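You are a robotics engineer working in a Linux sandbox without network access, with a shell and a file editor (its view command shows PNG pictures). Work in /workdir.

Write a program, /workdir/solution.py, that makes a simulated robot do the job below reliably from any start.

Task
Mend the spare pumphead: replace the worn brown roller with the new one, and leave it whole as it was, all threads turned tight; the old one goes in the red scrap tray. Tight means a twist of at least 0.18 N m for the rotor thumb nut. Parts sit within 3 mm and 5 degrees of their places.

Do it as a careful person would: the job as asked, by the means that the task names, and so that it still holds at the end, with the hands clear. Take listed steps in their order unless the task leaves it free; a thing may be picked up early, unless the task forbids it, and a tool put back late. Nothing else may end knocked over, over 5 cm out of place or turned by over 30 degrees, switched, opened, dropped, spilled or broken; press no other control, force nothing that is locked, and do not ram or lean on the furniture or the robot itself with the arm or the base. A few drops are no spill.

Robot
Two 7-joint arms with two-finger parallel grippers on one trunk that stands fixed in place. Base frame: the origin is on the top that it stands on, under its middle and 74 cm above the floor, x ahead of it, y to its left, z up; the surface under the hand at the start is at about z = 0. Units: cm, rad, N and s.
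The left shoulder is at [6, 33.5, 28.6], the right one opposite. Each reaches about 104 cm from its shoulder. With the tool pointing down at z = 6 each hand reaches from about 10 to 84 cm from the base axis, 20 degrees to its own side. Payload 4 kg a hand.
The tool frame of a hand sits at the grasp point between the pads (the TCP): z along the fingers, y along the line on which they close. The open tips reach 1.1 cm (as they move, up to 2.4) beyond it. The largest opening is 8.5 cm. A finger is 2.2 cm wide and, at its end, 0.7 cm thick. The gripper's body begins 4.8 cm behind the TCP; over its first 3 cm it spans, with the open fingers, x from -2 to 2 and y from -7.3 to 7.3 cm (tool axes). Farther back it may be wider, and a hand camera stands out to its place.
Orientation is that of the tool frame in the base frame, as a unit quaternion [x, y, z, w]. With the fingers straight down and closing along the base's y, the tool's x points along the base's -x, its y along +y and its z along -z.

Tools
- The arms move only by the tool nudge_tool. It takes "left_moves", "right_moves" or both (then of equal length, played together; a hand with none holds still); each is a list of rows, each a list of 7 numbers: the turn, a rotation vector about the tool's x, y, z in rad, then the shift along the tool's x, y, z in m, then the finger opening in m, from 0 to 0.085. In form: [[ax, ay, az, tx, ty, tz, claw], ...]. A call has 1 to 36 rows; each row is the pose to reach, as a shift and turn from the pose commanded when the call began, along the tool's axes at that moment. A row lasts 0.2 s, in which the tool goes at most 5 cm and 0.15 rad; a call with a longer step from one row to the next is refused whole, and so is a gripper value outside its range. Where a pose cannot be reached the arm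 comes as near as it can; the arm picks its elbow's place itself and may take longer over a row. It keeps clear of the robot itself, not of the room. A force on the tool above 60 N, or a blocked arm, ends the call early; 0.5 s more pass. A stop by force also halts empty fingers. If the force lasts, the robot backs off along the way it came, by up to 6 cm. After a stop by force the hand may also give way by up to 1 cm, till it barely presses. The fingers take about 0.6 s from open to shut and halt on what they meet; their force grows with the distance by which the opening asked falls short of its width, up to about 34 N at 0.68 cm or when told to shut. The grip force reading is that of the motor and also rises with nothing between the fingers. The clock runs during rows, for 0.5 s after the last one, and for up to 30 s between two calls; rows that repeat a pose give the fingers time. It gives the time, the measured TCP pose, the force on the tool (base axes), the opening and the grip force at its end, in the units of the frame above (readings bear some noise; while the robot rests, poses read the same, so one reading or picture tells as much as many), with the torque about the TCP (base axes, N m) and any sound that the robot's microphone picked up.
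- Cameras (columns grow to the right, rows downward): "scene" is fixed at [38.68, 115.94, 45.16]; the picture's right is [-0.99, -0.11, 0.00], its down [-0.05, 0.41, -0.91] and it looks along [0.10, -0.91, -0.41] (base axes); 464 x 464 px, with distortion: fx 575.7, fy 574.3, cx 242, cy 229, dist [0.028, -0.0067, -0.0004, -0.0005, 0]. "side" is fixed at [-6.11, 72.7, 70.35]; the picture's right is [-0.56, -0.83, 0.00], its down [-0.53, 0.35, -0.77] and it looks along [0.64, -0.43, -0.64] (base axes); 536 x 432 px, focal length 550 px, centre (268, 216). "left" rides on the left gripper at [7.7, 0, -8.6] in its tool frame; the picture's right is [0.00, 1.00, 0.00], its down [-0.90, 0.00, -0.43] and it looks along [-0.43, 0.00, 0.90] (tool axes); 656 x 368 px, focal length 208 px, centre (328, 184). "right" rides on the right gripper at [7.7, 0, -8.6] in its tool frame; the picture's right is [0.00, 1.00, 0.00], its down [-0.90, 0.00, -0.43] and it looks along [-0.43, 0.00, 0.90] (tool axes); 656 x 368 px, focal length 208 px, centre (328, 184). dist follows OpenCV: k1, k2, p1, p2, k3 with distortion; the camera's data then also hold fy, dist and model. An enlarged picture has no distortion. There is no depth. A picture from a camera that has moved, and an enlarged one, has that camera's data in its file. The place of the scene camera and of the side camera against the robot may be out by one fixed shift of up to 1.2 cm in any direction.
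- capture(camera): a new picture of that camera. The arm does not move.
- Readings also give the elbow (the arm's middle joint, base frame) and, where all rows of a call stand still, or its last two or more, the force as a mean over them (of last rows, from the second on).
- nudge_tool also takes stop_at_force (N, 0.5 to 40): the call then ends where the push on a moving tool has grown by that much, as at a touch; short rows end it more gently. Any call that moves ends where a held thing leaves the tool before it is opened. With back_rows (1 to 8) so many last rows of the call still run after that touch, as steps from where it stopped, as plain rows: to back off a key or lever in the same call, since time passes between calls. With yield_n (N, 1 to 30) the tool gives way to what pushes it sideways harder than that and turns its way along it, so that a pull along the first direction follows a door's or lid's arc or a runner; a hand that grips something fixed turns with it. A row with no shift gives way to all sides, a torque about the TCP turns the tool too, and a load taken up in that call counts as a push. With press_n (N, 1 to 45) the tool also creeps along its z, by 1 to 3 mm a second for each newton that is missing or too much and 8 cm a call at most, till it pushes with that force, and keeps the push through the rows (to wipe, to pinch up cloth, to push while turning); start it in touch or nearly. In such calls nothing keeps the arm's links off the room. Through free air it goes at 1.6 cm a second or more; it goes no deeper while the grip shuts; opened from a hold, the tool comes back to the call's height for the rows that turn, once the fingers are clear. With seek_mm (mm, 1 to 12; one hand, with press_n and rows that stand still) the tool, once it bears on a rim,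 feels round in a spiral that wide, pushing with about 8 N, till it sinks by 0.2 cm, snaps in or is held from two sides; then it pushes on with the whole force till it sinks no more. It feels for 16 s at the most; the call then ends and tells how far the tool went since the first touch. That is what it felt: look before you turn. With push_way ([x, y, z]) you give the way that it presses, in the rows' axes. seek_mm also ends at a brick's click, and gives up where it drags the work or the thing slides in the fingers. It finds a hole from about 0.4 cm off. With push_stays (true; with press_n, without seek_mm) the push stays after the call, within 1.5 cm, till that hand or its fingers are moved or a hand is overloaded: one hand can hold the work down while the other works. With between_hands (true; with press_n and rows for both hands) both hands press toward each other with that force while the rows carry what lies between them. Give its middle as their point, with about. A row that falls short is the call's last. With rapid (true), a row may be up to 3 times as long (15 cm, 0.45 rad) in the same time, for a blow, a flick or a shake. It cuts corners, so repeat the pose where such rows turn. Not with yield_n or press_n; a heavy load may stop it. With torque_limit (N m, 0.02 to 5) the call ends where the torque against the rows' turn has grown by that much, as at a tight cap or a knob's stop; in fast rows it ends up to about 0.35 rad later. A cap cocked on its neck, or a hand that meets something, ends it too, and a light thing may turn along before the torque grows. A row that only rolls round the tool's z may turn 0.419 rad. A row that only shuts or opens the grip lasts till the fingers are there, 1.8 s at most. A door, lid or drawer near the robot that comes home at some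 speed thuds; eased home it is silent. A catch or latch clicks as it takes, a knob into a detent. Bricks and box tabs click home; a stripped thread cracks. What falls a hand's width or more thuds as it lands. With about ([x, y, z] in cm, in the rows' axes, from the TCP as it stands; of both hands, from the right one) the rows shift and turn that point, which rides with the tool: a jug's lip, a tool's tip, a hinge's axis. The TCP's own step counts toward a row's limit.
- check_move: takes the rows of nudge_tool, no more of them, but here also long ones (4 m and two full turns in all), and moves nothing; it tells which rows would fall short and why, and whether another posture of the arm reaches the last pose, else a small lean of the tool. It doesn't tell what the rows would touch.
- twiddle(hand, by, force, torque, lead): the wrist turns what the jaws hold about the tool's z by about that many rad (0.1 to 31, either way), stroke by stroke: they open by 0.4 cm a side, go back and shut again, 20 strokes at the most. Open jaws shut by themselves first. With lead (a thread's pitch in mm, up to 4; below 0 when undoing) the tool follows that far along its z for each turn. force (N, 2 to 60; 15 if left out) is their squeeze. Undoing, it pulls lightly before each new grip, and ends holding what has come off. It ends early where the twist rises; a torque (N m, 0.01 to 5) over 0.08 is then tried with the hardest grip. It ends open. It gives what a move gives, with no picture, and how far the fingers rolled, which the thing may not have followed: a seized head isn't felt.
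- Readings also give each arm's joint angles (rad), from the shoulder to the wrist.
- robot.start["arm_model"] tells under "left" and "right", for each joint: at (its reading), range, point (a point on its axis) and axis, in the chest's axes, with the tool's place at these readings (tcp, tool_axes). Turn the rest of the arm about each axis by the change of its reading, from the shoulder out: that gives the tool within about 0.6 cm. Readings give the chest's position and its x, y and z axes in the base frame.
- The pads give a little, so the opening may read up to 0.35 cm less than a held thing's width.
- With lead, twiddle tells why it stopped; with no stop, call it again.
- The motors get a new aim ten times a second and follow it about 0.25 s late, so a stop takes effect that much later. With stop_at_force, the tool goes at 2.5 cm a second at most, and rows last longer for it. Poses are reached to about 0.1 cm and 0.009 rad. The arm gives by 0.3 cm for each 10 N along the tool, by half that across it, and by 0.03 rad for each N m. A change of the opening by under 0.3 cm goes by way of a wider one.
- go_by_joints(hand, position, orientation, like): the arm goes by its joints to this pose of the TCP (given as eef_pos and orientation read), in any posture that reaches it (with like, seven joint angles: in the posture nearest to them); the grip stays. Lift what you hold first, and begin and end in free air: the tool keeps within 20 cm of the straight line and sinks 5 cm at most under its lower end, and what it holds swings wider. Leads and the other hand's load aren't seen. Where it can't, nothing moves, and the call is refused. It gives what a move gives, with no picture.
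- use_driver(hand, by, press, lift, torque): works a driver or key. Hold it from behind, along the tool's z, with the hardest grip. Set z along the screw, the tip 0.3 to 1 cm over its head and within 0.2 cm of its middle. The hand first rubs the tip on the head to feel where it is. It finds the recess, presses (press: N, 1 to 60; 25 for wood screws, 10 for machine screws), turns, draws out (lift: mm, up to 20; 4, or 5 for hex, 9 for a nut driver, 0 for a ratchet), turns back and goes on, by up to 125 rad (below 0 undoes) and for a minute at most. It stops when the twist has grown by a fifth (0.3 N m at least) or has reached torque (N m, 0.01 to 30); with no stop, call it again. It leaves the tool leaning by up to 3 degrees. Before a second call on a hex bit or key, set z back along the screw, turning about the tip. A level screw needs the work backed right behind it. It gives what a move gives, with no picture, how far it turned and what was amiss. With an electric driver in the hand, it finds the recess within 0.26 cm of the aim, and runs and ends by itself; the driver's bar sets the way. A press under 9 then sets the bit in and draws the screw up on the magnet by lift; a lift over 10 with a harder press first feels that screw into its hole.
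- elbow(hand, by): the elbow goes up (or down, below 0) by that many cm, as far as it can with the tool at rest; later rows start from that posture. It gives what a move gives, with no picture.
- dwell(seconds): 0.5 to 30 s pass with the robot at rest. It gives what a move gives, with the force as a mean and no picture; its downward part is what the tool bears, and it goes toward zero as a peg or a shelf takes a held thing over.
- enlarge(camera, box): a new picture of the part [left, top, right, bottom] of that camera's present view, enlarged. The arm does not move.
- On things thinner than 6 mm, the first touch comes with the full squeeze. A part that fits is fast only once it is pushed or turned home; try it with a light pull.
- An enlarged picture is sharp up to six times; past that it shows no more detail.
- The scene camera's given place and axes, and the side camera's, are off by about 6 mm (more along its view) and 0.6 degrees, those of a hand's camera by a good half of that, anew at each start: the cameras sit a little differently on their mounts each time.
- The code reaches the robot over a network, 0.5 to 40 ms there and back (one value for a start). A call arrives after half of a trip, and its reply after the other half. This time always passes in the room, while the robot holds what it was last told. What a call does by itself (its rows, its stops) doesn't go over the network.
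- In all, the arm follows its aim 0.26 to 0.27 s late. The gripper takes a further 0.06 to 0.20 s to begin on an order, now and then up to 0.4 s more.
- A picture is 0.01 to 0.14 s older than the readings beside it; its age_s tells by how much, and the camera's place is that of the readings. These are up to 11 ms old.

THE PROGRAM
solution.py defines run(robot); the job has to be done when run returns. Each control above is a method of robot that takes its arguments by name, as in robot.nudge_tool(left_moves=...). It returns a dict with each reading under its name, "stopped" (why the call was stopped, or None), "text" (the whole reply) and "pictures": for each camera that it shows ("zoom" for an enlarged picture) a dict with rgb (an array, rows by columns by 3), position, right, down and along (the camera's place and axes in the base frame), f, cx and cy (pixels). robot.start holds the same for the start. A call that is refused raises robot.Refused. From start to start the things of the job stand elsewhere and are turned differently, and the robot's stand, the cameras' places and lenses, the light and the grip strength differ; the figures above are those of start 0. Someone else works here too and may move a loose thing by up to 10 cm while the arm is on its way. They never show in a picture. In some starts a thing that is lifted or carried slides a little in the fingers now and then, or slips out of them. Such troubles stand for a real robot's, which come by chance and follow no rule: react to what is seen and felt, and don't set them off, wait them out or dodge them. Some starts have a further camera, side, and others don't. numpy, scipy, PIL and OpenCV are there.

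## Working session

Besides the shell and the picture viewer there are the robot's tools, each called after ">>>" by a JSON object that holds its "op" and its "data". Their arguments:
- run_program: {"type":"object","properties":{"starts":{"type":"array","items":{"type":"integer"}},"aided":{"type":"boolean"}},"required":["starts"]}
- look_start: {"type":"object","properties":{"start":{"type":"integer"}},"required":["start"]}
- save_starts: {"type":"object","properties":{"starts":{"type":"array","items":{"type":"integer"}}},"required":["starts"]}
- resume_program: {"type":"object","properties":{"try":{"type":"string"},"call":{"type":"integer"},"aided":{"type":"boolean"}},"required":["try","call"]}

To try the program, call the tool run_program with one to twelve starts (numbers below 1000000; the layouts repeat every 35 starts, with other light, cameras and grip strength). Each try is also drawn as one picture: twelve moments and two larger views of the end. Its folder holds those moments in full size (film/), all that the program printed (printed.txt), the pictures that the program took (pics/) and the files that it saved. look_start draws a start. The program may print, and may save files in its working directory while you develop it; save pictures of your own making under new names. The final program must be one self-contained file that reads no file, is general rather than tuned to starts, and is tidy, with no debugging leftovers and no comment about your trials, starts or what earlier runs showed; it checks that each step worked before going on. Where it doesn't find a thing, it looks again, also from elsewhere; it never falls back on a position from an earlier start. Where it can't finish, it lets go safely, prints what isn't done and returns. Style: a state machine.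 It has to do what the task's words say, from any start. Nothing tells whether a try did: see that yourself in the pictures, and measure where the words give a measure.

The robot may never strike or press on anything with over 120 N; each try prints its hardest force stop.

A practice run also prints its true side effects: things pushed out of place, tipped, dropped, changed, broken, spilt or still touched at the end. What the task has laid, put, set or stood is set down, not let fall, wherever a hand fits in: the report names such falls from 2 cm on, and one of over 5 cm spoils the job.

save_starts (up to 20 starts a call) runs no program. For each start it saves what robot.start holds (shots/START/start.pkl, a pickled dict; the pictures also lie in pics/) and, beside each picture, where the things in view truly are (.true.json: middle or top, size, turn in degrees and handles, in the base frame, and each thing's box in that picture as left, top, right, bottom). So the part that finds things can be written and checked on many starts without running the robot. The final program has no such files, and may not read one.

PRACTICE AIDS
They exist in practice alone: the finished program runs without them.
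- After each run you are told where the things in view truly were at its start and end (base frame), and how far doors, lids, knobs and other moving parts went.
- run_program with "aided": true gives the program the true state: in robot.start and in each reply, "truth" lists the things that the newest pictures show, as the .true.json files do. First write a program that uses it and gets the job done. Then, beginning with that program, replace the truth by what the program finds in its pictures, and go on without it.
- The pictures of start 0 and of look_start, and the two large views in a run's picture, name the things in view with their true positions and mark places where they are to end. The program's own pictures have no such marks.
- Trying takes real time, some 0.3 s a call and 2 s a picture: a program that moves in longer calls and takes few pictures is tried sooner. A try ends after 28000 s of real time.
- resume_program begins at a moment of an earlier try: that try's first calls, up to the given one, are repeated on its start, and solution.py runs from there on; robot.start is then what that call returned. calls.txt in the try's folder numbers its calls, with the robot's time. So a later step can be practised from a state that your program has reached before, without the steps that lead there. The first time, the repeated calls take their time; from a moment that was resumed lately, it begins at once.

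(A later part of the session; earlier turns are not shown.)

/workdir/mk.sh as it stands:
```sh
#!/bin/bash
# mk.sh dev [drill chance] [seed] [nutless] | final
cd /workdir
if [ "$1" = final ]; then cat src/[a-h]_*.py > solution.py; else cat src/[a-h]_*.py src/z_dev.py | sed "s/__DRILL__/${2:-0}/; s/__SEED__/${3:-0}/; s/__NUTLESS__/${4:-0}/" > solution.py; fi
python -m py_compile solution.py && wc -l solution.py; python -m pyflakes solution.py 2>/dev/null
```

```bash
cd /workdir && cat src/f_scene.py src/z_dev.py
```

```text
# ---------------------------------------------------------------- what is known of the bench

LEANING = 0.2       # the tilt from which a part no longer counts as upright


def widened(posts, margin):
    return [post._replace(radius=post.radius + margin) for post in posts]


class Bench:
    """Where the things are, and the looks that tell it."""

    def __init__(self, hands):
        self.hands, self.chart = hands, Chart()
        self.cover, self.nut, self.collar, self.disc, self.worn, self.new = self.parts = make_parts()
        self.head = None            # the pumphead's pose
        self.pins = []              # the three rollers' homes
        self.scrap = None           # the middles of the red and the green tray
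        self.spares = None

    def robot_posts(self):
        return [Post(*hand.shoulder[:2], 5.5, 0, 45) for hand in self.hands] + [Post(0, 0, 5.5, 0, 60)]

    def head_posts(self):
        """The plate, the body, the rotor with its ring and shaft, the pins and the sound rollers."""
        if self.head is None:
            return []
        x, y, yaw = self.head[[0, 1, 5]]
        posts = [Post(x, y, 6.4, 0, 1.0, 4, yaw), Post(x, y, 5.24, 0, 3.0, 8, yaw), Post(x, y, 3.1, 0, 3.5),
                 Post(x, y, 4.35, 0, 4.0, bore=3.65), Post(x, y, 0.55, 0, 6.0), Post(x, y, 0.3, 0, SHAFT_TOP)]
        for home in self.pins:
            x, y, _ = placed(home[:3], self.head)
            posts += [Post(x, y, 0.3, 0, PIN_TOP)] + [Post(x, y, 1.0, 0, 5.9)] * (home is not self.worn.home)
        return posts

    def part_posts(self, but=None):
        return [post for part in self.parts if part is not but and part.pose is not None
                for post in part.posts(part.pose)]

    def solids(self, but=None):
        """What a part can rest on."""
        floors = [Post(*xy, 5.5, 0, 0.4) for xy in (self.scrap, self.spares) if xy is not None]
        return self.head_posts() + self.part_posts(but) + floors

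    def obstacles(self, but=None):
        """The same with the trays' rims."""
        trays = ((self.scrap, 7.8, 2.8), (self.spares, 6.7, 1.2))
        return self.solids(but) + [Post(*xy, radius, 0, top) for xy, radius, top in trays if xy is not None]

    def seat_of(self, part):
        return pose_from(placed(part.home[:3], self.head), axes_of(self.head) @ axes_of(part.home))

    def is_seated(self, part, pose):
        return np.linalg.norm(pose[:3] - self.seat_of(part)[:3]) < 0.3 and tilt_of(pose) * part.girth < 0.2

    def by_head(self, part, pose, within=9.0):
        """Whether a part is so near the pumphead that it may touch it."""
        return apart(part.middle(pose), self.head) < within + part.girth

    def place_head(self, pose):
        self.head = pose
        for part in self.parts:
            if part.mounted:
                part.pose = self.seat_of(part)

    def set_mounted(self, part, home=None):
        part.home = part.home if home is None else home
        part.mounted, part.pose = True, self.seat_of(part)

    def free_spot(self, part, hands):
        """A bare place for a part, near the pumphead, with room for the fingers and easy to reach."""
        chart = self.chart
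        free = chart.bare & chart.top & (chart.distances(self.head) > 8.0)
        for post in self.obstacles(but=part) + widened(self.robot_posts(), 6.0):
            free &= outside(chart.grid, post) > 0
        room = chart.room(free) - part.girth
        cost = chart.distances(self.head) + 4 * np.maximum(7 - room, 0) + 1000 * (room < 2.5)
        cost += 2 * np.maximum(14 - chart.room(chart.top), 0)
        cost += sum(3 * np.maximum(24 - chart.distances(hand.shoulder), 0) for hand in self.hands)
        for hand in hands:
            radius = chart.distances(hand.shoulder)
            cost += 3 * np.maximum(np.abs(radius - 46) - 14, 0) + 1000 * (np.abs(radius - 47) > 21)
        if cost.min() > 1000:
            raise Trouble(f"there is no room to set the {part.name} down")
        return chart.cheapest(cost)

    # ---- looking for the pumphead and the trays

    def overview(self, hand, posts=()):
        view = hand.look()
        if hand.cast is None:
            view.cast = hand.cast = self.chart.cast_of(view)
        self.chart.add(view, self.robot_posts() + self.head_posts() + self.part_posts() + list(posts),
                       renew=self.head is not None and view.place[2] < 45)
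        return view

    def see_head(self, hand, poses, reach, posts=()):
        """A close look for the pumphead near one of these poses."""
        views = [hand.look_at(poses[0][:3] + 2 * UP, 8.5 + reach)]
        posts = list(posts) + [Post(*poses[0][:2], 1.5, 7.0, 12.1 if self.cover.mounted else 9.5)]
        pose = search(views, body_outline, poses, reach, posts)
        pose, share = fit(views, body_outline, pose, [1, 1, 0 if hand.calibrated else 0.5, 0, 0, 0.1], posts, 0.3)
        return pose if share > 0.5 else None

    def spot_head(self, hand, view):
        other = 1 - view.likeness(TABLE) - view.hue_likeness(RED) - view.hue_likeness(GREEN)
        yaw = 0.0 if self.head is None else self.head[5]
        for xy in self.chart.sightings(view, other, 6.0, 1.5, self.robot_posts()):
            pose = self.see_head(hand, [pose_at(xy, 0, yaw + a) for a in np.linspace(-0.75, 0.75, 16)], 3.0)
            if pose is not None:
                return pose_at(pose, 0.0, pose[5])
        return None

    def spot_tray(self, _, view, tint=RED):
        places = self.chart.sightings(view, view.likeness(tint), 5.0, 1.0, count=1)
        return places[0] if places else None

    def share_of(self, tint, views, points, posts=(), enough=1.0):
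        """How many of these points, of those in sight, have enough of a tint's hue."""
        likeness = [0.0]
        for view in views:
            seen = view.sees(points) & in_sight(points, view.place, posts)
            likeness += list(sample(view.hue_likeness(tint), view.project(points))[seen])
        return float(np.minimum(np.array(likeness) / enough, 1).mean())

    def red_round(self, hand, xy, radius, posts):
        """How much of a ring round a place lies in the scrap tray."""
        ring = circle(radius, 0.4, xy)[:, :3]
        return self.share_of(RED, [hand.look_at(at(xy, 0.4), radius + 1.5)], ring, posts, enough=0.3)

    # ---- looking for the parts

    def judge(self, views, part, pose, spread, posts=()):
        """Fits a part near a pose. Gives the pose, and how well outline and colour bear it out."""
        pose, share = fit(views, part.outline, pose, [*spread, 0.0], posts)
        if part.holes:
            spins = [pose + [0, 0, 0, 0, 0, a] for a in np.arange(-THIRD / 2, THIRD / 2, 0.06)]
            pose = search(views, part.outline_with_holes, spins, 0.05, posts)
            pose, share = fit(views, part.outline_with_holes, pose, [*spread, 0.1], posts)
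        body = placed(circle(0.6 * part.radius, part.high - 0.2, count=24)[:, :3], pose)
        return pose, share * min(1.0, 0.3 + 2 * self.share_of(part.tint, views, body, posts))

    def rises(self, part, pose, shifts):
        """How far a part has to rise from a pose, at each of these shifts, to rest on what is under it."""
        posts = [post for post in self.solids(but=part) if apart(post, pose) < post.radius + part.high + 8]
        return rise_over(placed(part.shell(inset=0.15), pose) + shifts[:, None], posts)

    def tilted(self, part, xy, tilt, count):
        """Poses of a part on the table with this tilt, toward so many sides, and its drum over a place."""
        poses, yaw = [], 0.0 if part.pose is None else part.pose[5]
        for side in np.arange(count) * 2 * np.pi / count:
            pose = np.array([0.0, 0.0, 0.0, *(tilt * heading(side)), yaw])
            pose[:2] = xy[:2] - part.middle(pose)[:2]
            pose[2] = rise_over(placed(part.shell(), pose), [post for post in self.solids(part) if post.high < 0.5])
            poses.append(pose)
        return poses

    def resting_poses(self, part, xy):
        """The ways in which a part can stand or lie on the table, in groups of one kind each."""
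        kinds = [(np.pi, 1), (0.75, 16)] * (part is self.nut) + [(0.0, 1), (np.pi / 2, 24)]
        return [self.tilted(part, xy, tilt, count) for tilt, count in kinds]

    def see_part(self, hand, part, groups, reach):
        """A close look for a part near these groups of poses. Gives its pose, or None."""
        views = [hand.look_at(part.middle(groups[0][0]), part.girth + reach + 1.5)]
        posts, best, best_score = self.solids(but=part), None, 0.55 if part is self.cover else 0.68
        for poses in groups:
            tilt = 0.15 if LEANING < tilt_of(poses[0]) < 3.0 else 0.0
            start = search(views, part.outline, poses, reach, posts)
            pose, score = self.judge(views, part, start, [1, 1, 0.03 if hand.calibrated else 0.5, tilt, tilt], posts)
            rims = np.vstack([circle(part.radius, z)[:, :3] for z in (part.low, part.high)])
            if score > best_score and views[0].sees(placed(rims, pose)).mean() > 0.75:
                best, best_score = pose + [0, 0, part.middle(start)[2] - part.middle(pose)[2], 0, 0, 0], score + 0.03
        return best

    def review(self, hand, but):
        """Looks anew at the loose parts under the hand, which a falling one may have knocked."""
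        for part in self.parts:
            if part is not but and part.pose is not None and not part.mounted and apart(part.pose, hand.place) < 18:
                groups = [[part.pose]] + self.resting_poses(part, part.middle(part.pose))
                part.pose = first_found([self.see_part(hand, part, groups, 3.0), part.pose])

    def spot_part(self, hand, view, part):
        """Looks for a part that lies free on the table."""
        posts = self.robot_posts() + widened(self.head_posts() + self.part_posts(but=part), 0.5)
        for xy in self.chart.sightings(view, view.likeness(part.tint), part.radius, (part.low + part.high) / 2, posts):
            pose = self.see_part(hand, part, self.resting_poses(part, xy), max(1.5, 0.35 * part.high))
            if pose is not None:
                return pose
        return None

    def comb(self, views, part, centre):
        """Looks in several views for a part that rests in any pose on or against the things round a place."""
        step = np.clip(0.5 / np.hypot(part.girth, part.high / 2), 0.2, 0.35)
        most = np.pi / 2 + np.pi / 2 * (part is self.nut)
        tilts = np.linspace(0, most, int(most / step) + 1)
        poses = [pose for tilt in tilts
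                 for pose in self.tilted(part, centre, tilt, 1 + int(2 * np.pi * np.sin(tilt) / step))]
        posts, results = self.solids(but=part), []

        def weigh(start, slack=0.5):
            start = fit(views, part.outline, start, [1, 1, 1, 0.3, 0.3, 0], posts, slack)[0]
            results.append(self.judge(views, part, start, [0.5, 0.5, 0.5, 0.2, 0.2], posts))
            results.sort(key=lambda result: -result[1])

        if part.home is not None:
            weigh(self.seat_of(part), 0.2)
        for shift in level_shifts(10.0, 5.0):
            if np.linalg.norm(shift) < 12.0:
                trials = [pose + [*shift, 0, 0, 0] for pose in poses]
                weigh(search(views, part.outline, trials, 2.4, rise=partial(self.rises, part)))
        for count in (3, 1, 1):
            for pose, _ in results[:count]:
                for rotvec in 1.2 * step * np.vstack([np.eye(3), -np.eye(3)]):
                    weigh(part.tipped(pose, rotvec))
        return results[0][0] if results[0][1] > 0.62 else None




# ======== development wrapper (not part of the final program)
import pickle as _pickle, time as _time, traceback as _tb
_DRILL = __DRILL__      # chance of an injected drop near the head, per carry
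class _Rec:
    def __init__(s, robot):
        s.r, s.Refused, s.start, s.f, s.n, s.now, s.truth = robot, robot.Refused, robot.start, open('log.pkl', 'wb'), 0, 0.0, {}
        s.rng = np.random.default_rng(int(abs(sum(robot.start['left_joint angles'])) * 1000) + __SEED__); s.drop = None; s.dropped = {}
        s.save('start', {}, robot.start)
    def save(s, name, kw, r):
        q = dict(r)
        if 'pictures' in q: q['pictures'] = {k: dict(p, rgb=cv2.imencode('.png', np.asarray(p['rgb']))[1]) for k, p in q['pictures'].items()}
        _pickle.dump((name, kw, q), s.f); s.f.flush(); s.now = r.get('time', s.now); s.n += 1
        for t in r.get('truth') or []:
            if 'centre' in t: s.truth[t['name']] = t
    def inject(s, kw):
        job = s.job; hand = job.hand; key = hand.side + '_moves'; rows = kw[key]
        pts = [hand.aim[0] + hand.aim[1] @ TOOL_AXES @ np.array(r[3:6]) * 100 for r in rows]
        d = np.array([apart(p, job.bench.head) for p in pts])
        ks = [k for k in range(1, len(rows)) if (d[k] - s.drop) * (d[k - 1] - s.drop) <= 0]
        if not ks: return None
        k = max(ks[0] - 1, 0); s.drop = None; w = min(hand.opening + 1.2, 8.5) / 100
        new = rows[:k] + [rows[min(j, len(rows) - 1)][:6] + [w] for j in range(k, k + 4)]
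        new += [new[-1][:6] + [w]] * 2 + [new[-1][:6] + [0.0]] * 4
        r = dict(s.r.nudge_tool(**{key: new})); r['stopped'] = 'DRILL: the held thing left the tool'
        return r
    def __getattr__(s, name):
        def call(**kw):
            try: r = (name == 'nudge_tool' and s.drop is not None and s.inject(kw)) or getattr(s.r, name)(**kw)
            except s.Refused as e:
                s.save(name, kw, {'refused': str(e)}); raise
            s.save(name, kw, r)
            if name in ('twiddle', 'elbow') or (name == 'nudge_tool' and (r['stopped'] or 'press_n' in kw or r.get('heard'))):
                side = kw.get('hand') or ('left' if 'left_moves' in kw else 'right')
                _note(' ', name, {k: v for k, v in kw.items() if 'moves' not in k and k not in ('hand', 'push_way')}, r[side + '_eef_pos'], 'F', r[side + '_ft_force'], 'w', r[side + '_gripper_width'], 'j7', r[side + '_joint angles'][6], r.get('fingers rolled', ''), r.get('heard', ''), (r['stopped'] or '').replace('the force on the tool changed by as much as was asked', 'touch').split('; the commanded')[0][:170])
            return r
        return call
_REC = []
_NAMES = {'cover': 'clear rotor cover', 'thumb nut': 'rotor thumb nut', 'collar': 'brass collar', 'disc': 'rotor disc', 'worn roller': 'worn brown roller', 'new roller': 'new roller'}
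def _fmt(x):
    if isinstance(x, np.ndarray): return np.array2string(x, precision=2, suppress_small=True, max_line_width=200)
    if isinstance(x, (float, np.floating)): return f'{x:.2f}'
    if isinstance(x, tuple): return ' '.join(map(_fmt, x))
    return str(x)
def _note(*a):
    with open('notes.txt', 'a') as f: print(f'{_REC[0].n:4d} {_REC[0].now:6.1f}', *map(_fmt, a), file=f)
def _true(part):
    t = _REC[0].truth.get(_NAMES[part.name])
    return ('true', t['centre'], 'tilt', t.get('tilt')) if t else ''
def _trace(cls, name, show):
    f = getattr(cls, name)
    def g(self, *a, **k):
        r = f(self, *a, **k); show(self, a, r); return r
    g.__name__ = name; setattr(cls, name, g)
def _state(name):
    f = getattr(Job, name)
    def g(self):
        _note('==', name, self.part.name if self.steps else '', self.hand.side, *((self.part.middle(self.part.pose), 'tilt', np.degrees(tilt_of(self.part.pose)), _true(self.part)) if name == 'found' else ()))
        try: return f(self)
        except Exception as e:
            _note('!!', repr(e)[:300]); raise
    g.__name__ = name; setattr(Job, name, g)
for _n in 'survey calibrate find_worn reach_mounted reach_loose unscrew lift set_aside scrap inspect found bring push_home start_thread tighten hunt recover finish give_up'.split():
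    _state(_n)
_glide = Job.glide
def _glide_drill(self, stance):
    rec = _REC[0]; key = len(self.steps)
    if rec.dropped.get(key, 0) < 1 and rec.rng.random() < _DRILL:
        rec.drop = rec.rng.uniform(0.8, 9.5); rec.dropped[key] = 1; _note('   drill at', rec.drop)
    try: _glide(self, stance)
    finally: rec.drop = None
Job.glide = _glide_drill
_comb = Bench.comb
def _comb_saved(self, views, part, centre):
    rec = _REC[0]; t0 = _time.process_time()
    state = dict(n=rec.n, part=part.name, centre=centre, head=self.head, pins=self.pins, scrap=self.scrap, spares=self.spares, parts=[(p.pose, p.mounted, p.home) for p in self.parts],
                 views=[{k: v for k, v in vars(view).items() if k not in ('slopes', 'level', 'hues', 'brightness')} | {'png': cv2.imencode('.png', np.clip(np.exp(view.level) - 11.5, 0, 255).astype(np.uint8))[1]} for view in views], truth=rec.truth.get(_NAMES[part.name]))
    _pickle.dump(state, open(f'comb_{rec.n}.pkl', 'wb'))
    rec.quiet = True; r = _comb(self, views, part, centre); rec.quiet = False
    _note('   comb', part.name, r, 'mid', None if r is None else part.middle(r), _true(part), 'cpu', _time.process_time() - t0)
    return r
Bench.comb = _comb_saved
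_trace(Bench, 'judge', lambda s, a, r: vars(_REC[0]).get('quiet') or _note('   judge', a[1].name, r))
_trace(Bench, 'see_head', lambda s, a, r: _note('   head', r if r is None or s.head is None else r - s.head))
_trace(Bench, 'place_head', lambda s, a, r: _note('   place_head', s.head, [np.round(h.trim, 3).tolist() for h in s.hands if h.trim.any()]))
_trace(Bench, 'spot_tray', lambda s, a, r: _note('   tray', r))
_trace(Bench, 'red_round', lambda s, a, r: _note('   red', r))
_trace(Job, 'choose', lambda s, a, r: _note('   choose', s.hand.side, r, 'polar', s.hand.polar(r)[[0, 3]], 'of', len(a[0])))
_trace(Job, 'check_hold', lambda s, a, r: _note('   hold', s.hold, 'w', s.hand.opening))
_trace(Job, 'seen_seated', lambda s, a, r: _note('   seated', r))
def run(robot):
    t0 = _time.time(); rec = _Rec(robot); _REC.append(rec)
    try:
        rec.job = job = Job(rec)
        if __NUTLESS__: job.steps = job.steps[:-2]
        job.run()
    except Exception: _note(_tb.format_exc()); _tb.print_exc()
    print('real', round(_time.time() - t0), 'cpu', round(_time.process_time()))
```

```bash
cd /workdir && sed -n 1,330p src/g_job.py
```

```text
# ---------------------------------------------------------------- the job

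TIGHT = 0.26        # N m, with a margin over the 0.18 that is asked for
APPROACH = 3.0      # how far over its goal a hand stops to look and to slow down
LOOK = 25.0         # the TCP's height for looking round
MAX_PITCH = 0.78
MAX_SETBACKS = 12   # in one step
YAWS = np.arange(24) * np.pi / 12
ASIDE, SCRAP, MOUNT = "set aside", "put in the scrap tray", "mounted"


class Job:
    """The state machine: each state is a method that gives the next one."""

    def __init__(self, robot):
        self.robot = robot
        self.hands = [Hand(robot, side) for side in ("left", "right")]
        self.bench = b = Bench(self.hands)
        self.main = self.hand = self.hands[0]       # the hand that does the job, and the one in use
        self.steps = [(part, ASIDE) for part in (b.cover, b.nut, b.collar, b.disc)] + [(b.worn, SCRAP)]
        self.steps += [(part, MOUNT) for part in (b.new, b.disc, b.collar, b.nut, b.cover)]
        self.hold = None                            # the held part's pose in the hand's frame
        self.setbacks = 0                           # in this step
        self.fumbles = 0                            # since the part was last gripped
        self.doubted = False                        # since then, whether a close look has missed the part
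        self.failed_yaws = []                       # the hand's yaws at which this step has gone wrong

    @property
    def part(self):
        return self.steps[0][0]

    @property
    def goal(self):
        return self.steps[0][1]

    @property
    def placer(self):
        """The hand that is to put the part where this step wants it."""
        if self.goal == ASIDE:
            return self.hand
        if self.goal == SCRAP and not 21 < apart(self.bench.scrap, self.main.shoulder) < 71:
            return min(self.hands, key=lambda hand: abs(apart(self.bench.scrap, hand.shoulder) - 46))
        return self.main

    def run(self):
        state = self.survey
        while state and self.setbacks < MAX_SETBACKS:
            try:
                state = state()
            except (Trouble, self.robot.Refused) as trouble:
                print(f"{state.__name__}: {trouble}")
                self.setbacks += 1
                self.fumbles += 1
                state = self.recover
        if state:
            self.give_up()

    # ---- looking round

    def use(self, hand):
        for other in self.hands:
            if self.hold is None:
                other.straighten()
            if other is not hand:
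                other.park()
        self.hand = hand

    def tour(self, stops):
        """Visits these stops (hand, stance), and gives the hand and its view at each."""
        for hand, stance in stops:
            self.use(hand)
            hand.gap = 8.5 if self.hold is None else hand.gap
            if hand.can_reach(stance):
                hand.travel(stance)
                yield hand, self.bench.overview(hand, self.held_posts())

    def views_near(self, xy):
        xy = self.bench.chart.inland(xy)
        return self.tour([(self.hand, self.hand.over(xy, LOOK, twist)) for twist in (None, 1.6, -1.6)])

    def views_all_over(self):
        chart, stops = self.bench.chart, []
        inland = chart.grid[::50, ::50][(chart.room(chart.top)[::50, ::50] > 12) & (chart.grid[::50, ::50, 0] > 15)]
        for hand in [self.hand] + [hand for hand in self.hands if hand is not self.hand and self.hold is None]:
            stops += [(hand, hand.lookout)]
            stops += [(hand, hand.over(xy, 30.0, 0.0)) for xy in inland if 20 < apart(xy, hand.shoulder) < 60]
        return self.tour(stops)

    def look_for(self, name, spot, views):
        """Gives what spot finds in one of these views, or else anywhere on the table."""
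        found = first_found(spot(*seen) for source in (views, self.views_all_over()) for seen in source)
        if found is None:
            self.setbacks += 3
            raise Trouble(f"the {name} is nowhere to be seen")
        return found

    def find_tray(self):
        bench = self.bench
        bench.scrap = self.look_for("scrap tray", bench.spot_tray, self.views_near(bench.scrap))

    def check_head(self):
        """Looks whether the pumphead is still where it was, and finds it anew if not."""
        bench = self.bench
        pose = bench.see_head(self.hand, [bench.head], 0.5, self.held_posts())
        if pose is None:
            bench.place_head(self.look_for("pumphead", bench.spot_head, self.views_near(bench.head)))
            raise Trouble("the pumphead was not seen in its place")
        if apart(pose, bench.head) > (0.2 if self.setbacks else 0.35) or abs(pose[5] - bench.head[5]) > 0.04:
            bench.place_head(pose)

    def seen_seated(self):
        """Whether the part is seen in its place on the pumphead."""
        part, seat = self.part, self.bench.seat_of(self.part)
        views = [self.hand.look_at(part.middle(seat), part.girth + 2.5)]
        pose, score = self.bench.judge(views, part, search(views, part.outline, [seat], 0.3), [0.1, 0.1, 0.5, 0, 0])
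        return score > 0.4 and np.linalg.norm(pose[:3] - seat[:3]) < 0.35

    # ---- choosing stances

    def choose(self, options):
        """Of options (cost, hand, stance), the stance that is cheap, has room round it and is in reach."""
        balls = hand_balls(2 * self.part.radius + ROOM)
        posts, ranked = self.bench.obstacles(but=self.part) + self.bench.robot_posts(), []
        for cost, hand, stance in options:
            stance = hand.unwound(stance)
            if hand.spans(stance):
                twist, pitch = hand.polar(stance)[3:]
                cost += 2 * max(abs(twist) - 1.9, 0) + 0.2 * abs(twist - hand.twist) + crowding(stance, balls, posts)
                cost += 8 * max(pitch * np.cos(twist) - 0.25, 0) + abs(pitch * np.sin(twist))
                cost += sum(5 * np.exp(-(wrap(stance[3] - yaw) / 0.6) ** 2) for yaw in self.failed_yaws)
                ranked.append((cost, hand, stance))
        ranked.sort(key=lambda option: option[0])
        for hand in dict.fromkeys(option[1] for option in ranked):
            self.use(hand)
            for stance in [option[2] for option in ranked if option[1] is hand][:30]:
                if hand.can_reach(stance):
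                    return stance
        raise Trouble(f"the hand finds no way to the place of the {self.part.name}")

    def grip_stance(self, yaw, pitch):
        """The stance that takes the part by its drum, as deep as the things round it allow."""
        part, axes = self.part, hand_axes(yaw, pitch)
        axis = axes_of(part.pose)[:, 2]
        back = part.grip - (part.low + part.high) / 2 - 0.3 * (tilt_of(part.pose) > LEANING)
        off_foot = 0.8 * abs(axis @ axes[:, 0]) * (part.foot > part.radius)
        stance = np.array([*(part.middle(part.pose) + back * axes[:, 2] + off_foot * axis), yaw, pitch])
        if not part.mounted:
            balls = np.vstack([hand_balls(part.width(axis @ axes) + room) for room in (0.0, ROOM)])
            stance[2] = max(stance[2], lowest(stance, balls, self.bench.solids(but=part)) + 0.1 + 0.4 * abs(pitch))
        return stance

    def mounted_grips(self):
        """The grips (cost, stance) for taking the part off the pumphead."""
        bench, part = self.bench, self.part
        if part in (bench.worn, bench.new):
            ways = [(0.0, np.pi), (0.5, 0.0)]
        else:
            ways = [(0.0, yaw) for yaw in YAWS[::4 if part.holes else 1]]
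        return [(cost, self.grip_stance(part.pose[5] + yaw, 0.0)) for cost, yaw in ways]

    def loose_grips(self):
        """The grips (cost, stance) for a part however it rests; those cost least that let it be stood up."""
        part, grips = self.part, []
        axis, upright = axes_of(part.pose)[:, 2], tilt_of(part.pose) < 0.05
        yaws = part.pose[5] + YAWS[::4 if part.holes else 1] if upright else bearing(axis) + YAWS
        for yaw in yaws:
            for pitch in (0.0, 0.2, -0.2, 0.4, -0.4, 0.6, -0.6, MAX_PITCH, -MAX_PITCH):
                axes = hand_axes(yaw, pitch)
                x, y, z = held = axis @ axes
                by_ends = abs(y) > 0.95
                skew = 0.0 if by_ends else abs(y) * (part.radius + ROOM / 2)
                if skew > 0.45 or part.width(held) + ROOM > 8.5:
                    continue
                stance = self.grip_stance(yaw, pitch)
                along = np.linspace(-0.5, 0.5, 11)[:, None] * (0.0 if by_ends else part.high - part.low)
                line = (part.middle(part.pose) - stance[:3]) @ axes + along * held
                bite = np.minimum(line[:, 2] + tip_reach(part.width(held)), 1.1 - np.abs(line[:, 0])).max()
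                bite += by_ends * part.radius / 2
                lean = np.pi if by_ends else np.arctan2(abs(x), abs(z) if part.even else z)
                if bite > 0.0:
                    cost = 5 * (lean > 0.06) + 8 * max(lean - MAX_PITCH, 0) + 3 * abs(pitch)
                    grips.append((cost + 8 * max(0.8 - bite, 0) + 6 * skew, stance))
        return grips

    def carry_stance(self, foot, yaw):
        """The stance with this yaw that stands the held part as upright as it can, with its foot at a place."""
        pitch = float(np.clip(-self.hold[4], -MAX_PITCH, MAX_PITCH))
        return np.array([*(foot - hand_axes(yaw, pitch) @ self.hold[:3]), yaw, pitch])

    def mount_yaws(self, seat):
        """The hand's yaws for mounting the held part, each with a cost."""
        bench, part = self.bench, self.part
        as_it_was = seat[5] - self.hold[5]
        if part is bench.new:
            return [(0.0, seat[5] + np.pi), (0.5, seat[5])]
        if part is bench.disc:
            return [(4.0 * abs(k), as_it_was + k * THIRD) for k in (-1, 0, 1)]
        if part is bench.nut:
            return [(2 * (MAX_TWIST - twist), self.hand.over(seat, TRAVEL, twist)[3]) for twist in (2.4, 2.0, 1.5)]
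        return [(6.0 * abs(wrap(yaw)), as_it_was + yaw) for yaw in YAWS]

    # ---- holding a part

    def take_hold(self):
        """Notes how the part sits in the fingers, which centre it and square it up."""
        hand, part = self.hand, self.part
        axes = hand.axes.T @ axes_of(part.pose)
        if part.even and axes[2, 2] < 0:
            axes = axes * [1, -1, -1]
        self.hold, self.fumbles, self.doubted = pose_from(np.zeros(3), axes), 0, False
        if abs(axes[1, 2]) < 0.7:
            self.hold[3] = 0.0
        self.hold[:3] = (part.middle(part.pose) - hand.place) @ hand.axes * [1, 0, 1] - part.middle(self.hold)

    def holding(self):
        if self.hold is None or self.hand.gap > 0:
            return False
        return abs(self.hand.opening - self.part.width(axes_of(self.hold)[:, 2])) < 0.45

    def expect_hold(self):
        if not self.holding():
            raise Trouble(f"the {self.part.name} is not in the fingers")

    def held_pose(self):
        return pose_from(self.hand.place + self.hand.axes @ self.hold[:3], self.hand.axes @ axes_of(self.hold))

    def held_posts(self):
        return [] if self.hold is None else widened(self.part.posts(self.held_pose())[-1:], 0.3)

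    def held_balls(self):
        shell = placed(self.part.shell(), self.hold)
        return np.vstack([hand_balls(self.hand.opening), np.column_stack([shell, np.zeros(len(shell))])])

    def check_hold(self):
        """Looks how the part sits in the fingers: as it was taken, or slid, or slid and tipped."""
        part, hold, best_score = self.part, self.hold, 0.5
        views = [self.hand.look_at(part.middle(self.held_pose()), part.girth + 2.2).ride_with_hand()]
        for shift, sink, tip in ((0.2, 0.0, 0.0), (0.2, 1.6, 0.0), (0.8, 0.8, 0.0), (0.8, 0.8, 0.45)):
            trials = [part.tipped(hold, [0, pitch, 0]) - [0, 0, drop, 0, 0, 0]
                      for pitch in np.arange(-tip, tip + 0.01, 0.15)
                      for drop in np.arange(0, sink + 0.01, 0.2 + shift / 4)]
            start = search(views, part.outline, trials, shift)
            pose, score = self.bench.judge(views, part, start, [0.6, 0.2, 0.03 + min(sink, 0.8), 0, 0.005 + tip / 2])
            if score > best_score:
                self.hold, best_score = pose, score + 0.08

    def glide(self, stance):
        """Carries the part to over a stance, keeping low all the way, so that it has never far to fall."""
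        hand, balls, posts = self.hand, self.held_balls(), self.bench.obstacles(but=self.part)
        way = np.array([hand.stance, *hand.way([raised(stance, hand.stance[2] - stance[2])], 2.4)])
        least = [max(lowest(step, balls, posts, 1.5) + 1.2, lowest(step, balls, []) + 3.2) for step in way]
        steps_apart = np.abs(np.arange(len(way)) - np.arange(len(way))[:, None])
        way[:, 2] = (least - 2.5 * np.maximum(steps_apart - 1, 0)).max(1)
        hand.raise_elbow()
        hand.go(*way, pace=3.6)
        hand.raise_elbow()

    def let_go(self):
        hand = self.hand
        self.part.pose, self.hold = self.held_pose(), None
        hand.set_fingers(hand.opening + ROOM)
        hand.feel(APPROACH + 1.0, 0.5, 10)

    def hover(self, xy):
        """Carries the part over a place, with the hand turned so that it has room below."""
        hand = self.hand
        self.glide(self.choose([(0.0, hand, self.carry_stance(at(xy, 0.2), hand.stance[3] + yaw)) for yaw in YAWS]))

    def set_down(self):
        """Lowers the part till it touches, and lets go."""
        hand, part = self.hand, self.part
        ground = lowest(hand.stance, self.held_balls(), self.bench.solids(but=part))
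        touched = hand.feel(ground + 0.9 - hand.place[2], 0.5, 4) or hand.feel(-1.9, 0.12, 3)
        self.expect_hold()
        if not touched or hand.place[2] > ground + 1.9:
            raise Trouble(f"the {part.name} did not touch down where the surface should be")
        self.let_go()

    # ---- states: getting ready

    def survey(self):
        """Finds the pumphead and the scrap tray from high up, and picks the arm that reaches them best."""
        bench = self.bench
        for hand in self.hands:
            hand.travel(hand.lookout)
        views = [(hand, bench.overview(hand)) for hand in self.hands]
        bench.head = self.look_for("pumphead", bench.spot_head, views)
        bench.scrap = self.look_for("scrap tray", bench.spot_tray, views)
        for part in (bench.cover, bench.nut, bench.collar, bench.disc):
            bench.set_mounted(part, pose_at((0, 0), part.seat))

        def strain(hand):
            head, tray = (apart(xy, hand.shoulder) for xy in (bench.head, bench.scrap))
            return 0.02 * abs(head - 45) + sum(weight * (max(27 - d, 0) + 2 * max(d - 66, 0))
                                               for weight, d in ((5, head), (2, tray)))

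        self.main = min(self.hands, key=strain)
        return self.calibrate

    def calibrate(self):
        """Looks at the pumphead from several sides, which tells its place and how the camera sits."""
        bench, hand = self.bench, self.main
        self.use(hand)
        side, views, poses = np.sign(hand.twist) or 1.0, [], []
        for z, twist in ((27, 2.0), (27, 0.0), (27, -2.0), (17, -2.0), (17, 0.0)):
            hand.travel(hand.over(bench.head, z, side * twist))
            if z > LOOK:
                bench.spares = first_found([bench.spares, bench.spot_tray(hand, bench.overview(hand), GREEN)])
            view = hand.look_at(bench.head[:3] + 4 * UP, 9.5)
            trials = [bench.head + [0, 0, dz, 0, 0, a] for dz in np.linspace(-1.5, 1.5, 6) for a in (-0.06, 0, 0.06)]
            pose = search([view], whole_outline, trials, 2.5)
            pose, share = fit([view], whole_outline, pose, [1, 1, 1, 0.01, 0.01, 0.1], slack=0.4)
            if share > 0.5:
                views.append(view)
                poses.append(pose)
        if len(views) < 4 or max(apart(pose, poses[0]) for pose in poses) > 2.5:
            raise Trouble("the pumphead is not seen where it was")
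        head, trim = fit_mount(views, whole_outline, poses)
        if min(fit([view], whole_outline, head, [0.05, 0.05, 0, 0, 0, 0], slack=0.08)[1] for view in views) < 0.5:
            raise Trouble("the views of the pumphead do not agree")
        hand.trim = trim
        bench.place_head(head)
        self.find_tray()
        bench.new.pose = self.look_for("new roller", partial(bench.spot_part, part=bench.new), self.views_near(head))
        hand.calibrated = True
        return self.next_step

    def next_step(self):
        if not self.steps:
            return self.finish
```

```bash
cd /workdir && sed -n 331,660p src/g_job.py
```

```text
        if self.part.pose is None:
            return self.find_worn
        return self.reach_mounted if self.part.mounted else self.reach_loose

    def step_done(self):
        print(f"{self.part.name}: {self.goal}")
        self.steps.pop(0)
        self.setbacks, self.failed_yaws = 0, []
        return self.next_step

    def find_worn(self):
        """Tells by its colour on which pin the worn roller sits."""
        bench, hand = self.bench, self.main
        self.use(hand)
        hand.travel(hand.over(bench.head, TRAVEL, 1.5 * (-1) ** self.setbacks if self.setbacks else None))
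        views = [hand.look_at(bench.head[:3] + 5 * UP, 5.0)]
        top = circle(0.7, bench.worn.high)[:, :3]
        brown = [bench.share_of(BROWN, views, placed(placed(top, home), bench.head)) for home in bench.pins]
        if max(brown) < np.median(brown) + 0.25:
            raise Trouble("no roller looks brown")
        bench.new.home = bench.pins[np.argmax(brown)]
        bench.set_mounted(bench.worn, bench.new.home)
        return self.next_step

    def find_pins(self):
        """Measures how the disc's holes, and so the pins, are turned."""
        bench, disc = self.bench, self.bench.disc
        views = [self.hand.look_at(disc.middle(disc.pose), 4.5)]
        pose, score = bench.judge(views, disc, disc.pose, [0.2, 0.2, 0.1, 0, 0])
        if score < 0.55:
            self.hand.travel(self.hand.over(bench.head, TRAVEL, 1.5 * (-1) ** self.setbacks))
            raise Trouble("the disc's holes are not to be made out")
        yaw = pose[5] - bench.head[5]
        bench.set_mounted(disc, pose_at((0, 0), disc.seat, yaw))
        bench.pins = [pose_at(PIN_CIRCLE * heading(a), bench.worn.seat, a) for a in yaw + THIRD * np.arange(3)]

    # ---- states: taking a part

    def reach_mounted(self):
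        """Brings the open fingers over a part that sits on the pumphead, and takes it."""
        bench, part, hand = self.bench, self.part, self.main
        self.use(hand)
        hand.gap = 2 * part.radius + ROOM
        hand.travel(hand.over(bench.head, TRAVEL))
        self.check_head()
        bench.overview(hand)
        if part is bench.disc and not bench.pins:
            self.find_pins()
        stance = self.choose([(cost, hand, stance) for cost, stance in self.mounted_grips()])
        hand.travel(stance)
        hand.settle(raised(stance, APPROACH + 1.0))
        part.mounted = False
        return self.unscrew if part is bench.nut else self.grip(stance)

    def reach_loose(self):
        """Brings a hand over a loose part, looking twice on the way down, and takes it."""
        bench, part = self.bench, self.part
        stance = self.choose([(cost + 7 * (hand is not self.placer), hand, stance)
                              for cost, stance in self.loose_grips() for hand in self.hands])
        hand = self.hand
        width = part.width(axes_of(part.pose)[:, 2] @ hand_axes(*stance[3:]))
        hand.gap = min(width + ROOM + 1.0 * (not hand.calibrated), 8.5)
        hand.travel(raised(stance, APPROACH))
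        for reach in (2.0, 1.0):
            pose = part.pose if bench.by_head(part, part.pose) else bench.see_part(hand, part, [[part.pose]], reach)
            if pose is None and not self.doubted:
                self.doubted = True
                return self.hunt
            part.pose = first_found([pose, part.pose])
            stance = self.grip_stance(*stance[3:])
            hand.settle(raised(stance, APPROACH))
        return self.grip(stance)

    def grip(self, stance):
        """Goes down to a stance and shuts the fingers; round a thin part that leans, as deep as they go."""
        hand, part = self.hand, self.part
        self.failed_yaws.append(stance[3])
        touched = hand.feel(stance[2] - hand.place[2], 0.4, 6)
        if not touched and hand.place[2] > stance[2] + 0.07:
            touched = hand.feel(stance[2] - hand.place[2], 0.1, 6)
        if touched and hand.place[2] > stance[2] + 0.5:
            raise Trouble(f"the fingers met something over the {part.name}")
        if not touched and part.high < 1.0 and tilt_of(part.pose) > LEANING:
            hand.set_fingers(hand.gap - ROOM / 2)
            hand.feel(-0.6, 0.08, 3)
        hand.set_fingers(0.0)
        self.take_hold()
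        self.expect_hold()
        self.failed_yaws.pop()
        return self.lift

    def turn_nut(self, way, torque):
        """One spell of turning the nut, begun with the open fingers upright and centred on the shaft."""
        hand, nut = self.hand, self.bench.nut
        z = np.clip(hand.place[2], nut.seat + nut.grip - 0.1, nut.entry + nut.grip - 0.3)
        stance = hand.over(self.bench.head, z, 1.2 * way)
        stance[:2] = self.bench.head[:2]
        hand.settle(stance)
        return hand.twiddle(by=31 * way, lead=1.0 * way, force=25, torque=torque)

    def unscrew(self):
        hand, nut = self.hand, self.bench.nut
        hand.feel(nut.seat + nut.grip - hand.place[2], 0.4, 6)
        for _ in range(6):
            stopped = self.turn_nut(-1, 0.6)
            if hand.gap == 0:
                nut.pose = pose_at(self.bench.head, hand.place[2] - nut.grip)
                self.take_hold()
                self.expect_hold()
                return self.lift
            if stopped:
                raise Trouble(f"the nut does not come off ({stopped})")
        raise Trouble("the nut does not come off")

    def lift(self):
        """Draws the part straight up, off whatever it sits on, as long as it comes freely."""
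        bench, part, pose = self.bench, self.part, self.held_pose()
        rise = part.entry + 1.0 - pose[2] if apart(pose, bench.head) < 3.0 else 0.0
        stuck = self.hand.feel(max(rise, 0.3 if self.fumbles else 1.0), 0.4, 20)
        self.expect_hold()
        if stuck:
            self.let_go()
            if part is bench.nut:
                bench.set_mounted(part)
            raise Trouble(f"the {part.name} is stuck")
        if self.hand is not self.placer or self.fumbles >= 3:
            return self.set_aside
        return {ASIDE: self.set_aside, SCRAP: self.scrap, MOUNT: self.bring}[self.goal]

    # ---- states: putting a part

    def set_aside(self):
        """Stands the part on the table, to stay there for a while or to be gripped anew."""
        chart, spot = self.bench.chart, self.bench.free_spot(self.part, {self.hand, self.placer, self.main})
        try:
            self.hover(spot)
            self.set_down()
        except Trouble:
            chart.bare &= chart.distances(spot) > 4
            raise
        return self.inspect

    def scrap(self):
        bench = self.bench
        self.hover(bench.scrap)
        if bench.red_round(self.hand, self.held_pose(), 3.0, self.held_posts()) < 0.8:
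            self.find_tray()
            raise Trouble("the scrap tray is not under the roller")
        self.set_down()
        return self.inspect

    def inspect(self):
        """Looks how the part that was let go has come to rest."""
        bench, part = self.bench, self.part
        pose = bench.see_part(self.hand, part, bench.resting_poses(part, part.middle(part.pose)), 1.5)
        if pose is None:
            return self.hunt
        part.pose = pose
        return self.found

    def found(self):
        """The part has been seen at rest: that may be all that the step asks for."""
        bench, part, pose = self.bench, self.part, self.part.pose
        if part.home is not None and bench.is_seated(part, pose):
            bench.set_mounted(part)
            done = self.goal == MOUNT and part.even
        elif self.goal == SCRAP:
            done = bench.red_round(self.hand, part.middle(pose), 2.0, widened(part.posts(pose), 0.2)) > 0.75
        else:
            done = self.goal == ASIDE and tilt_of(pose) < LEANING and pose[2] < 0.25 and not bench.by_head(part, pose)
        self.setbacks += not done
        return self.step_done if done else self.next_step

    def bring(self):
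        """Carries the part over its place on the pumphead, and lowers it to just short of touching."""
        bench, part, hand = self.bench, self.part, self.hand
        most_tilt = 0.06 if self.setbacks < 6 else 0.3
        if tilt_of(self.hold) > most_tilt:
            return self.set_aside
        seat = bench.seat_of(part)
        stance = self.choose([(cost, hand, self.carry_stance(seat[:3], yaw)) for cost, yaw in self.mount_yaws(seat)])
        self.glide(stance)
        self.check_head()
        self.check_hold()
        if tilt_of(self.hold) > most_tilt:
            return self.set_aside
        seat, yaw = bench.seat_of(part), stance[3]
        if part.holes:
            yaw += wrap(seat[5] - self.hold[5] - yaw, THIRD)
        ready = self.carry_stance(at(seat, part.entry + 0.5), yaw)
        hand.go(raised(ready, hand.place[2] - ready[2]))
        self.failed_yaws.append(yaw)
        touched = hand.feel(ready[2] - hand.place[2], 0.5, 4)
        self.expect_hold()
        if touched:
            raise Trouble(f"the {part.name} met something on its way down")
        hand.settle(ready)
        return self.start_thread if part is bench.nut else self.push_home

    def push_home(self):
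        """Lowers the part onto its pin, shaft or rim, feeling for it where it does not go on at once."""
        bench, part, hand = self.bench, self.part, self.hand

        def is_home(slack):
            self.expect_hold()
            return "snap" in hand.sounds if part is bench.cover else self.held_pose()[2] < part.seat + slack

        hand.sounds = ""
        hand.feel(part.seat - part.entry - 0.9, 0.12, 3)
        for width_mm in (3, 5):
            if not is_home(0.22):
                hand.seek(width_mm, 15 if part is bench.cover else 8)
        if not is_home(0.3 + 0.1 * self.setbacks) or apart(self.held_pose(), bench.seat_of(part)) > 0.8:
            raise Trouble(f"the {part.name} does not go home")
        self.let_go()
        if not self.seen_seated():
            return self.hunt
        bench.set_mounted(part)
        return self.step_done

    def start_thread(self):
        """Turns the nut on the shaft under a light push, and pulls to feel whether the thread has caught."""
        hand, nut = self.hand, self.bench.nut
        touched = hand.feel(-1.2, 0.12, 3)
        self.expect_hold()
        if not touched:
            raise Trouble("the nut missed the shaft")
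        place, axes = hand.aim
        middle = self.held_pose()[:3]
        turns = [turn(-a * UP) for a in np.linspace(0, hand.twist + MAX_TWIST, 37)[1:]]
        hand.play([(middle + t @ (place - middle), t @ axes) for t in turns], press_n=4, torque_limit=0.15)
        caught = hand.feel(0.45, 0.05, 4)
        self.expect_hold()
        if not caught:
            raise Trouble("the nut's thread has not caught")
        self.hold = None
        hand.set_fingers(hand.opening + ROOM)
        self.bench.set_mounted(nut)
        return self.tighten

    def tighten(self):
        for _ in range(6):
            stopped = self.turn_nut(1, TIGHT)
            if "torque asked" in stopped:
                self.hand.feel(APPROACH + 1.0, 0.5, 10)
                if not self.seen_seated():
                    raise Trouble("the nut is tight but not down on the collar")
                return self.step_done
            if stopped:
                raise Trouble(f"the nut does not turn on ({stopped})")
        raise Trouble("the nut does not get tight")

    # ---- states: when things are not as they should be, and the end

    def recover(self):
        """Goes on from what the fingers hold, or backs off upward and looks for the part."""
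        hand, part = self.hand, self.part
        if not self.main.calibrated:
            return self.survey
        hand.set_fingers(hand.gap)
        if self.holding():
            return self.lift
        if self.hold is not None:
            part.pose, self.hold = self.held_pose(), None
        if hand.gap == 0 and hand.opening > 0.3:
            hand.set_fingers(hand.opening + ROOM)
        if hand.place[2] < TRAVEL - 1:
            hand.feel(TRAVEL - hand.place[2], 0.5, 20)
        return self.next_step if part.mounted or part.pose is None else self.hunt

    def hunt(self):
        """Looks for a part that is not where it should be: round its last place first, then everywhere."""
        bench, part = self.bench, self.part
        self.use(self.main if apart(part.pose, self.main.shoulder) < 70 else self.hand)
        self.hand.travel(self.hand.over(bench.chart.inland(part.pose), LOOK))
        bench.review(self.hand, but=part)
        spot = partial(bench.spot_part, part=part)
        pose = first_found(spot(*seen) for seen in self.views_near(part.pose))
        if pose is None or bench.by_head(part, pose):
            near = first_found([pose, part.pose])
            pose = first_found([self.comb(bench.head if bench.by_head(part, near, 14.0) else near), pose])
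        part.pose = self.look_for(part.name, spot, []) if pose is None else pose
        return self.found

    def comb(self, centre):
        """Looks from three sides for the part among the things round a place."""
        hand, part, views = self.hand, self.part, []
        z, side = max(18.0, 15.0 + part.high), np.sign(hand.twist) or 1.0
        for twist in (2.0, 0.0, -2.0):
            hand.travel(hand.over(self.bench.chart.inland(centre), z, side * twist))
            views.append(hand.look_at(at(centre, 3.0), 10.5 + part.girth))
        if hand is self.main and apart(centre, self.bench.head) < 1.0:
            self.check_head()
        return self.bench.comb(views, part, centre)

    def finish(self):
        print("The pumphead is mended.")
        with suppress(Trouble, self.robot.Refused):
            self.hand.travel(self.hand.lookout)

    def give_up(self):
        """Says what is left to do, sets down what is held, and takes the hand away."""
        hand = self.hand
        for part, goal in self.steps:
            print(f"Not done: the {part.name} is not {goal}.")
        with suppress(Trouble, self.robot.Refused):
            if self.holding():
                hand.feel(APPROACH, 0.5, 20)
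                self.hover(self.bench.free_spot(self.part, [hand]))
        with suppress(Trouble, self.robot.Refused):
            if self.holding():
                hand.feel(-hand.place[2], 0.5, 4)
            hand.set_fingers(hand.opening + ROOM)
            hand.travel(hand.lookout)


def run(robot):
    Job(robot).run()
```

```bash
cd /workdir && ./mk.sh dev && awk 'length > 120' src/[a-h]*.py; mkdir -p old/v2g && cp src/*.py old/v2g/
```

```text
1755 solution.py
```

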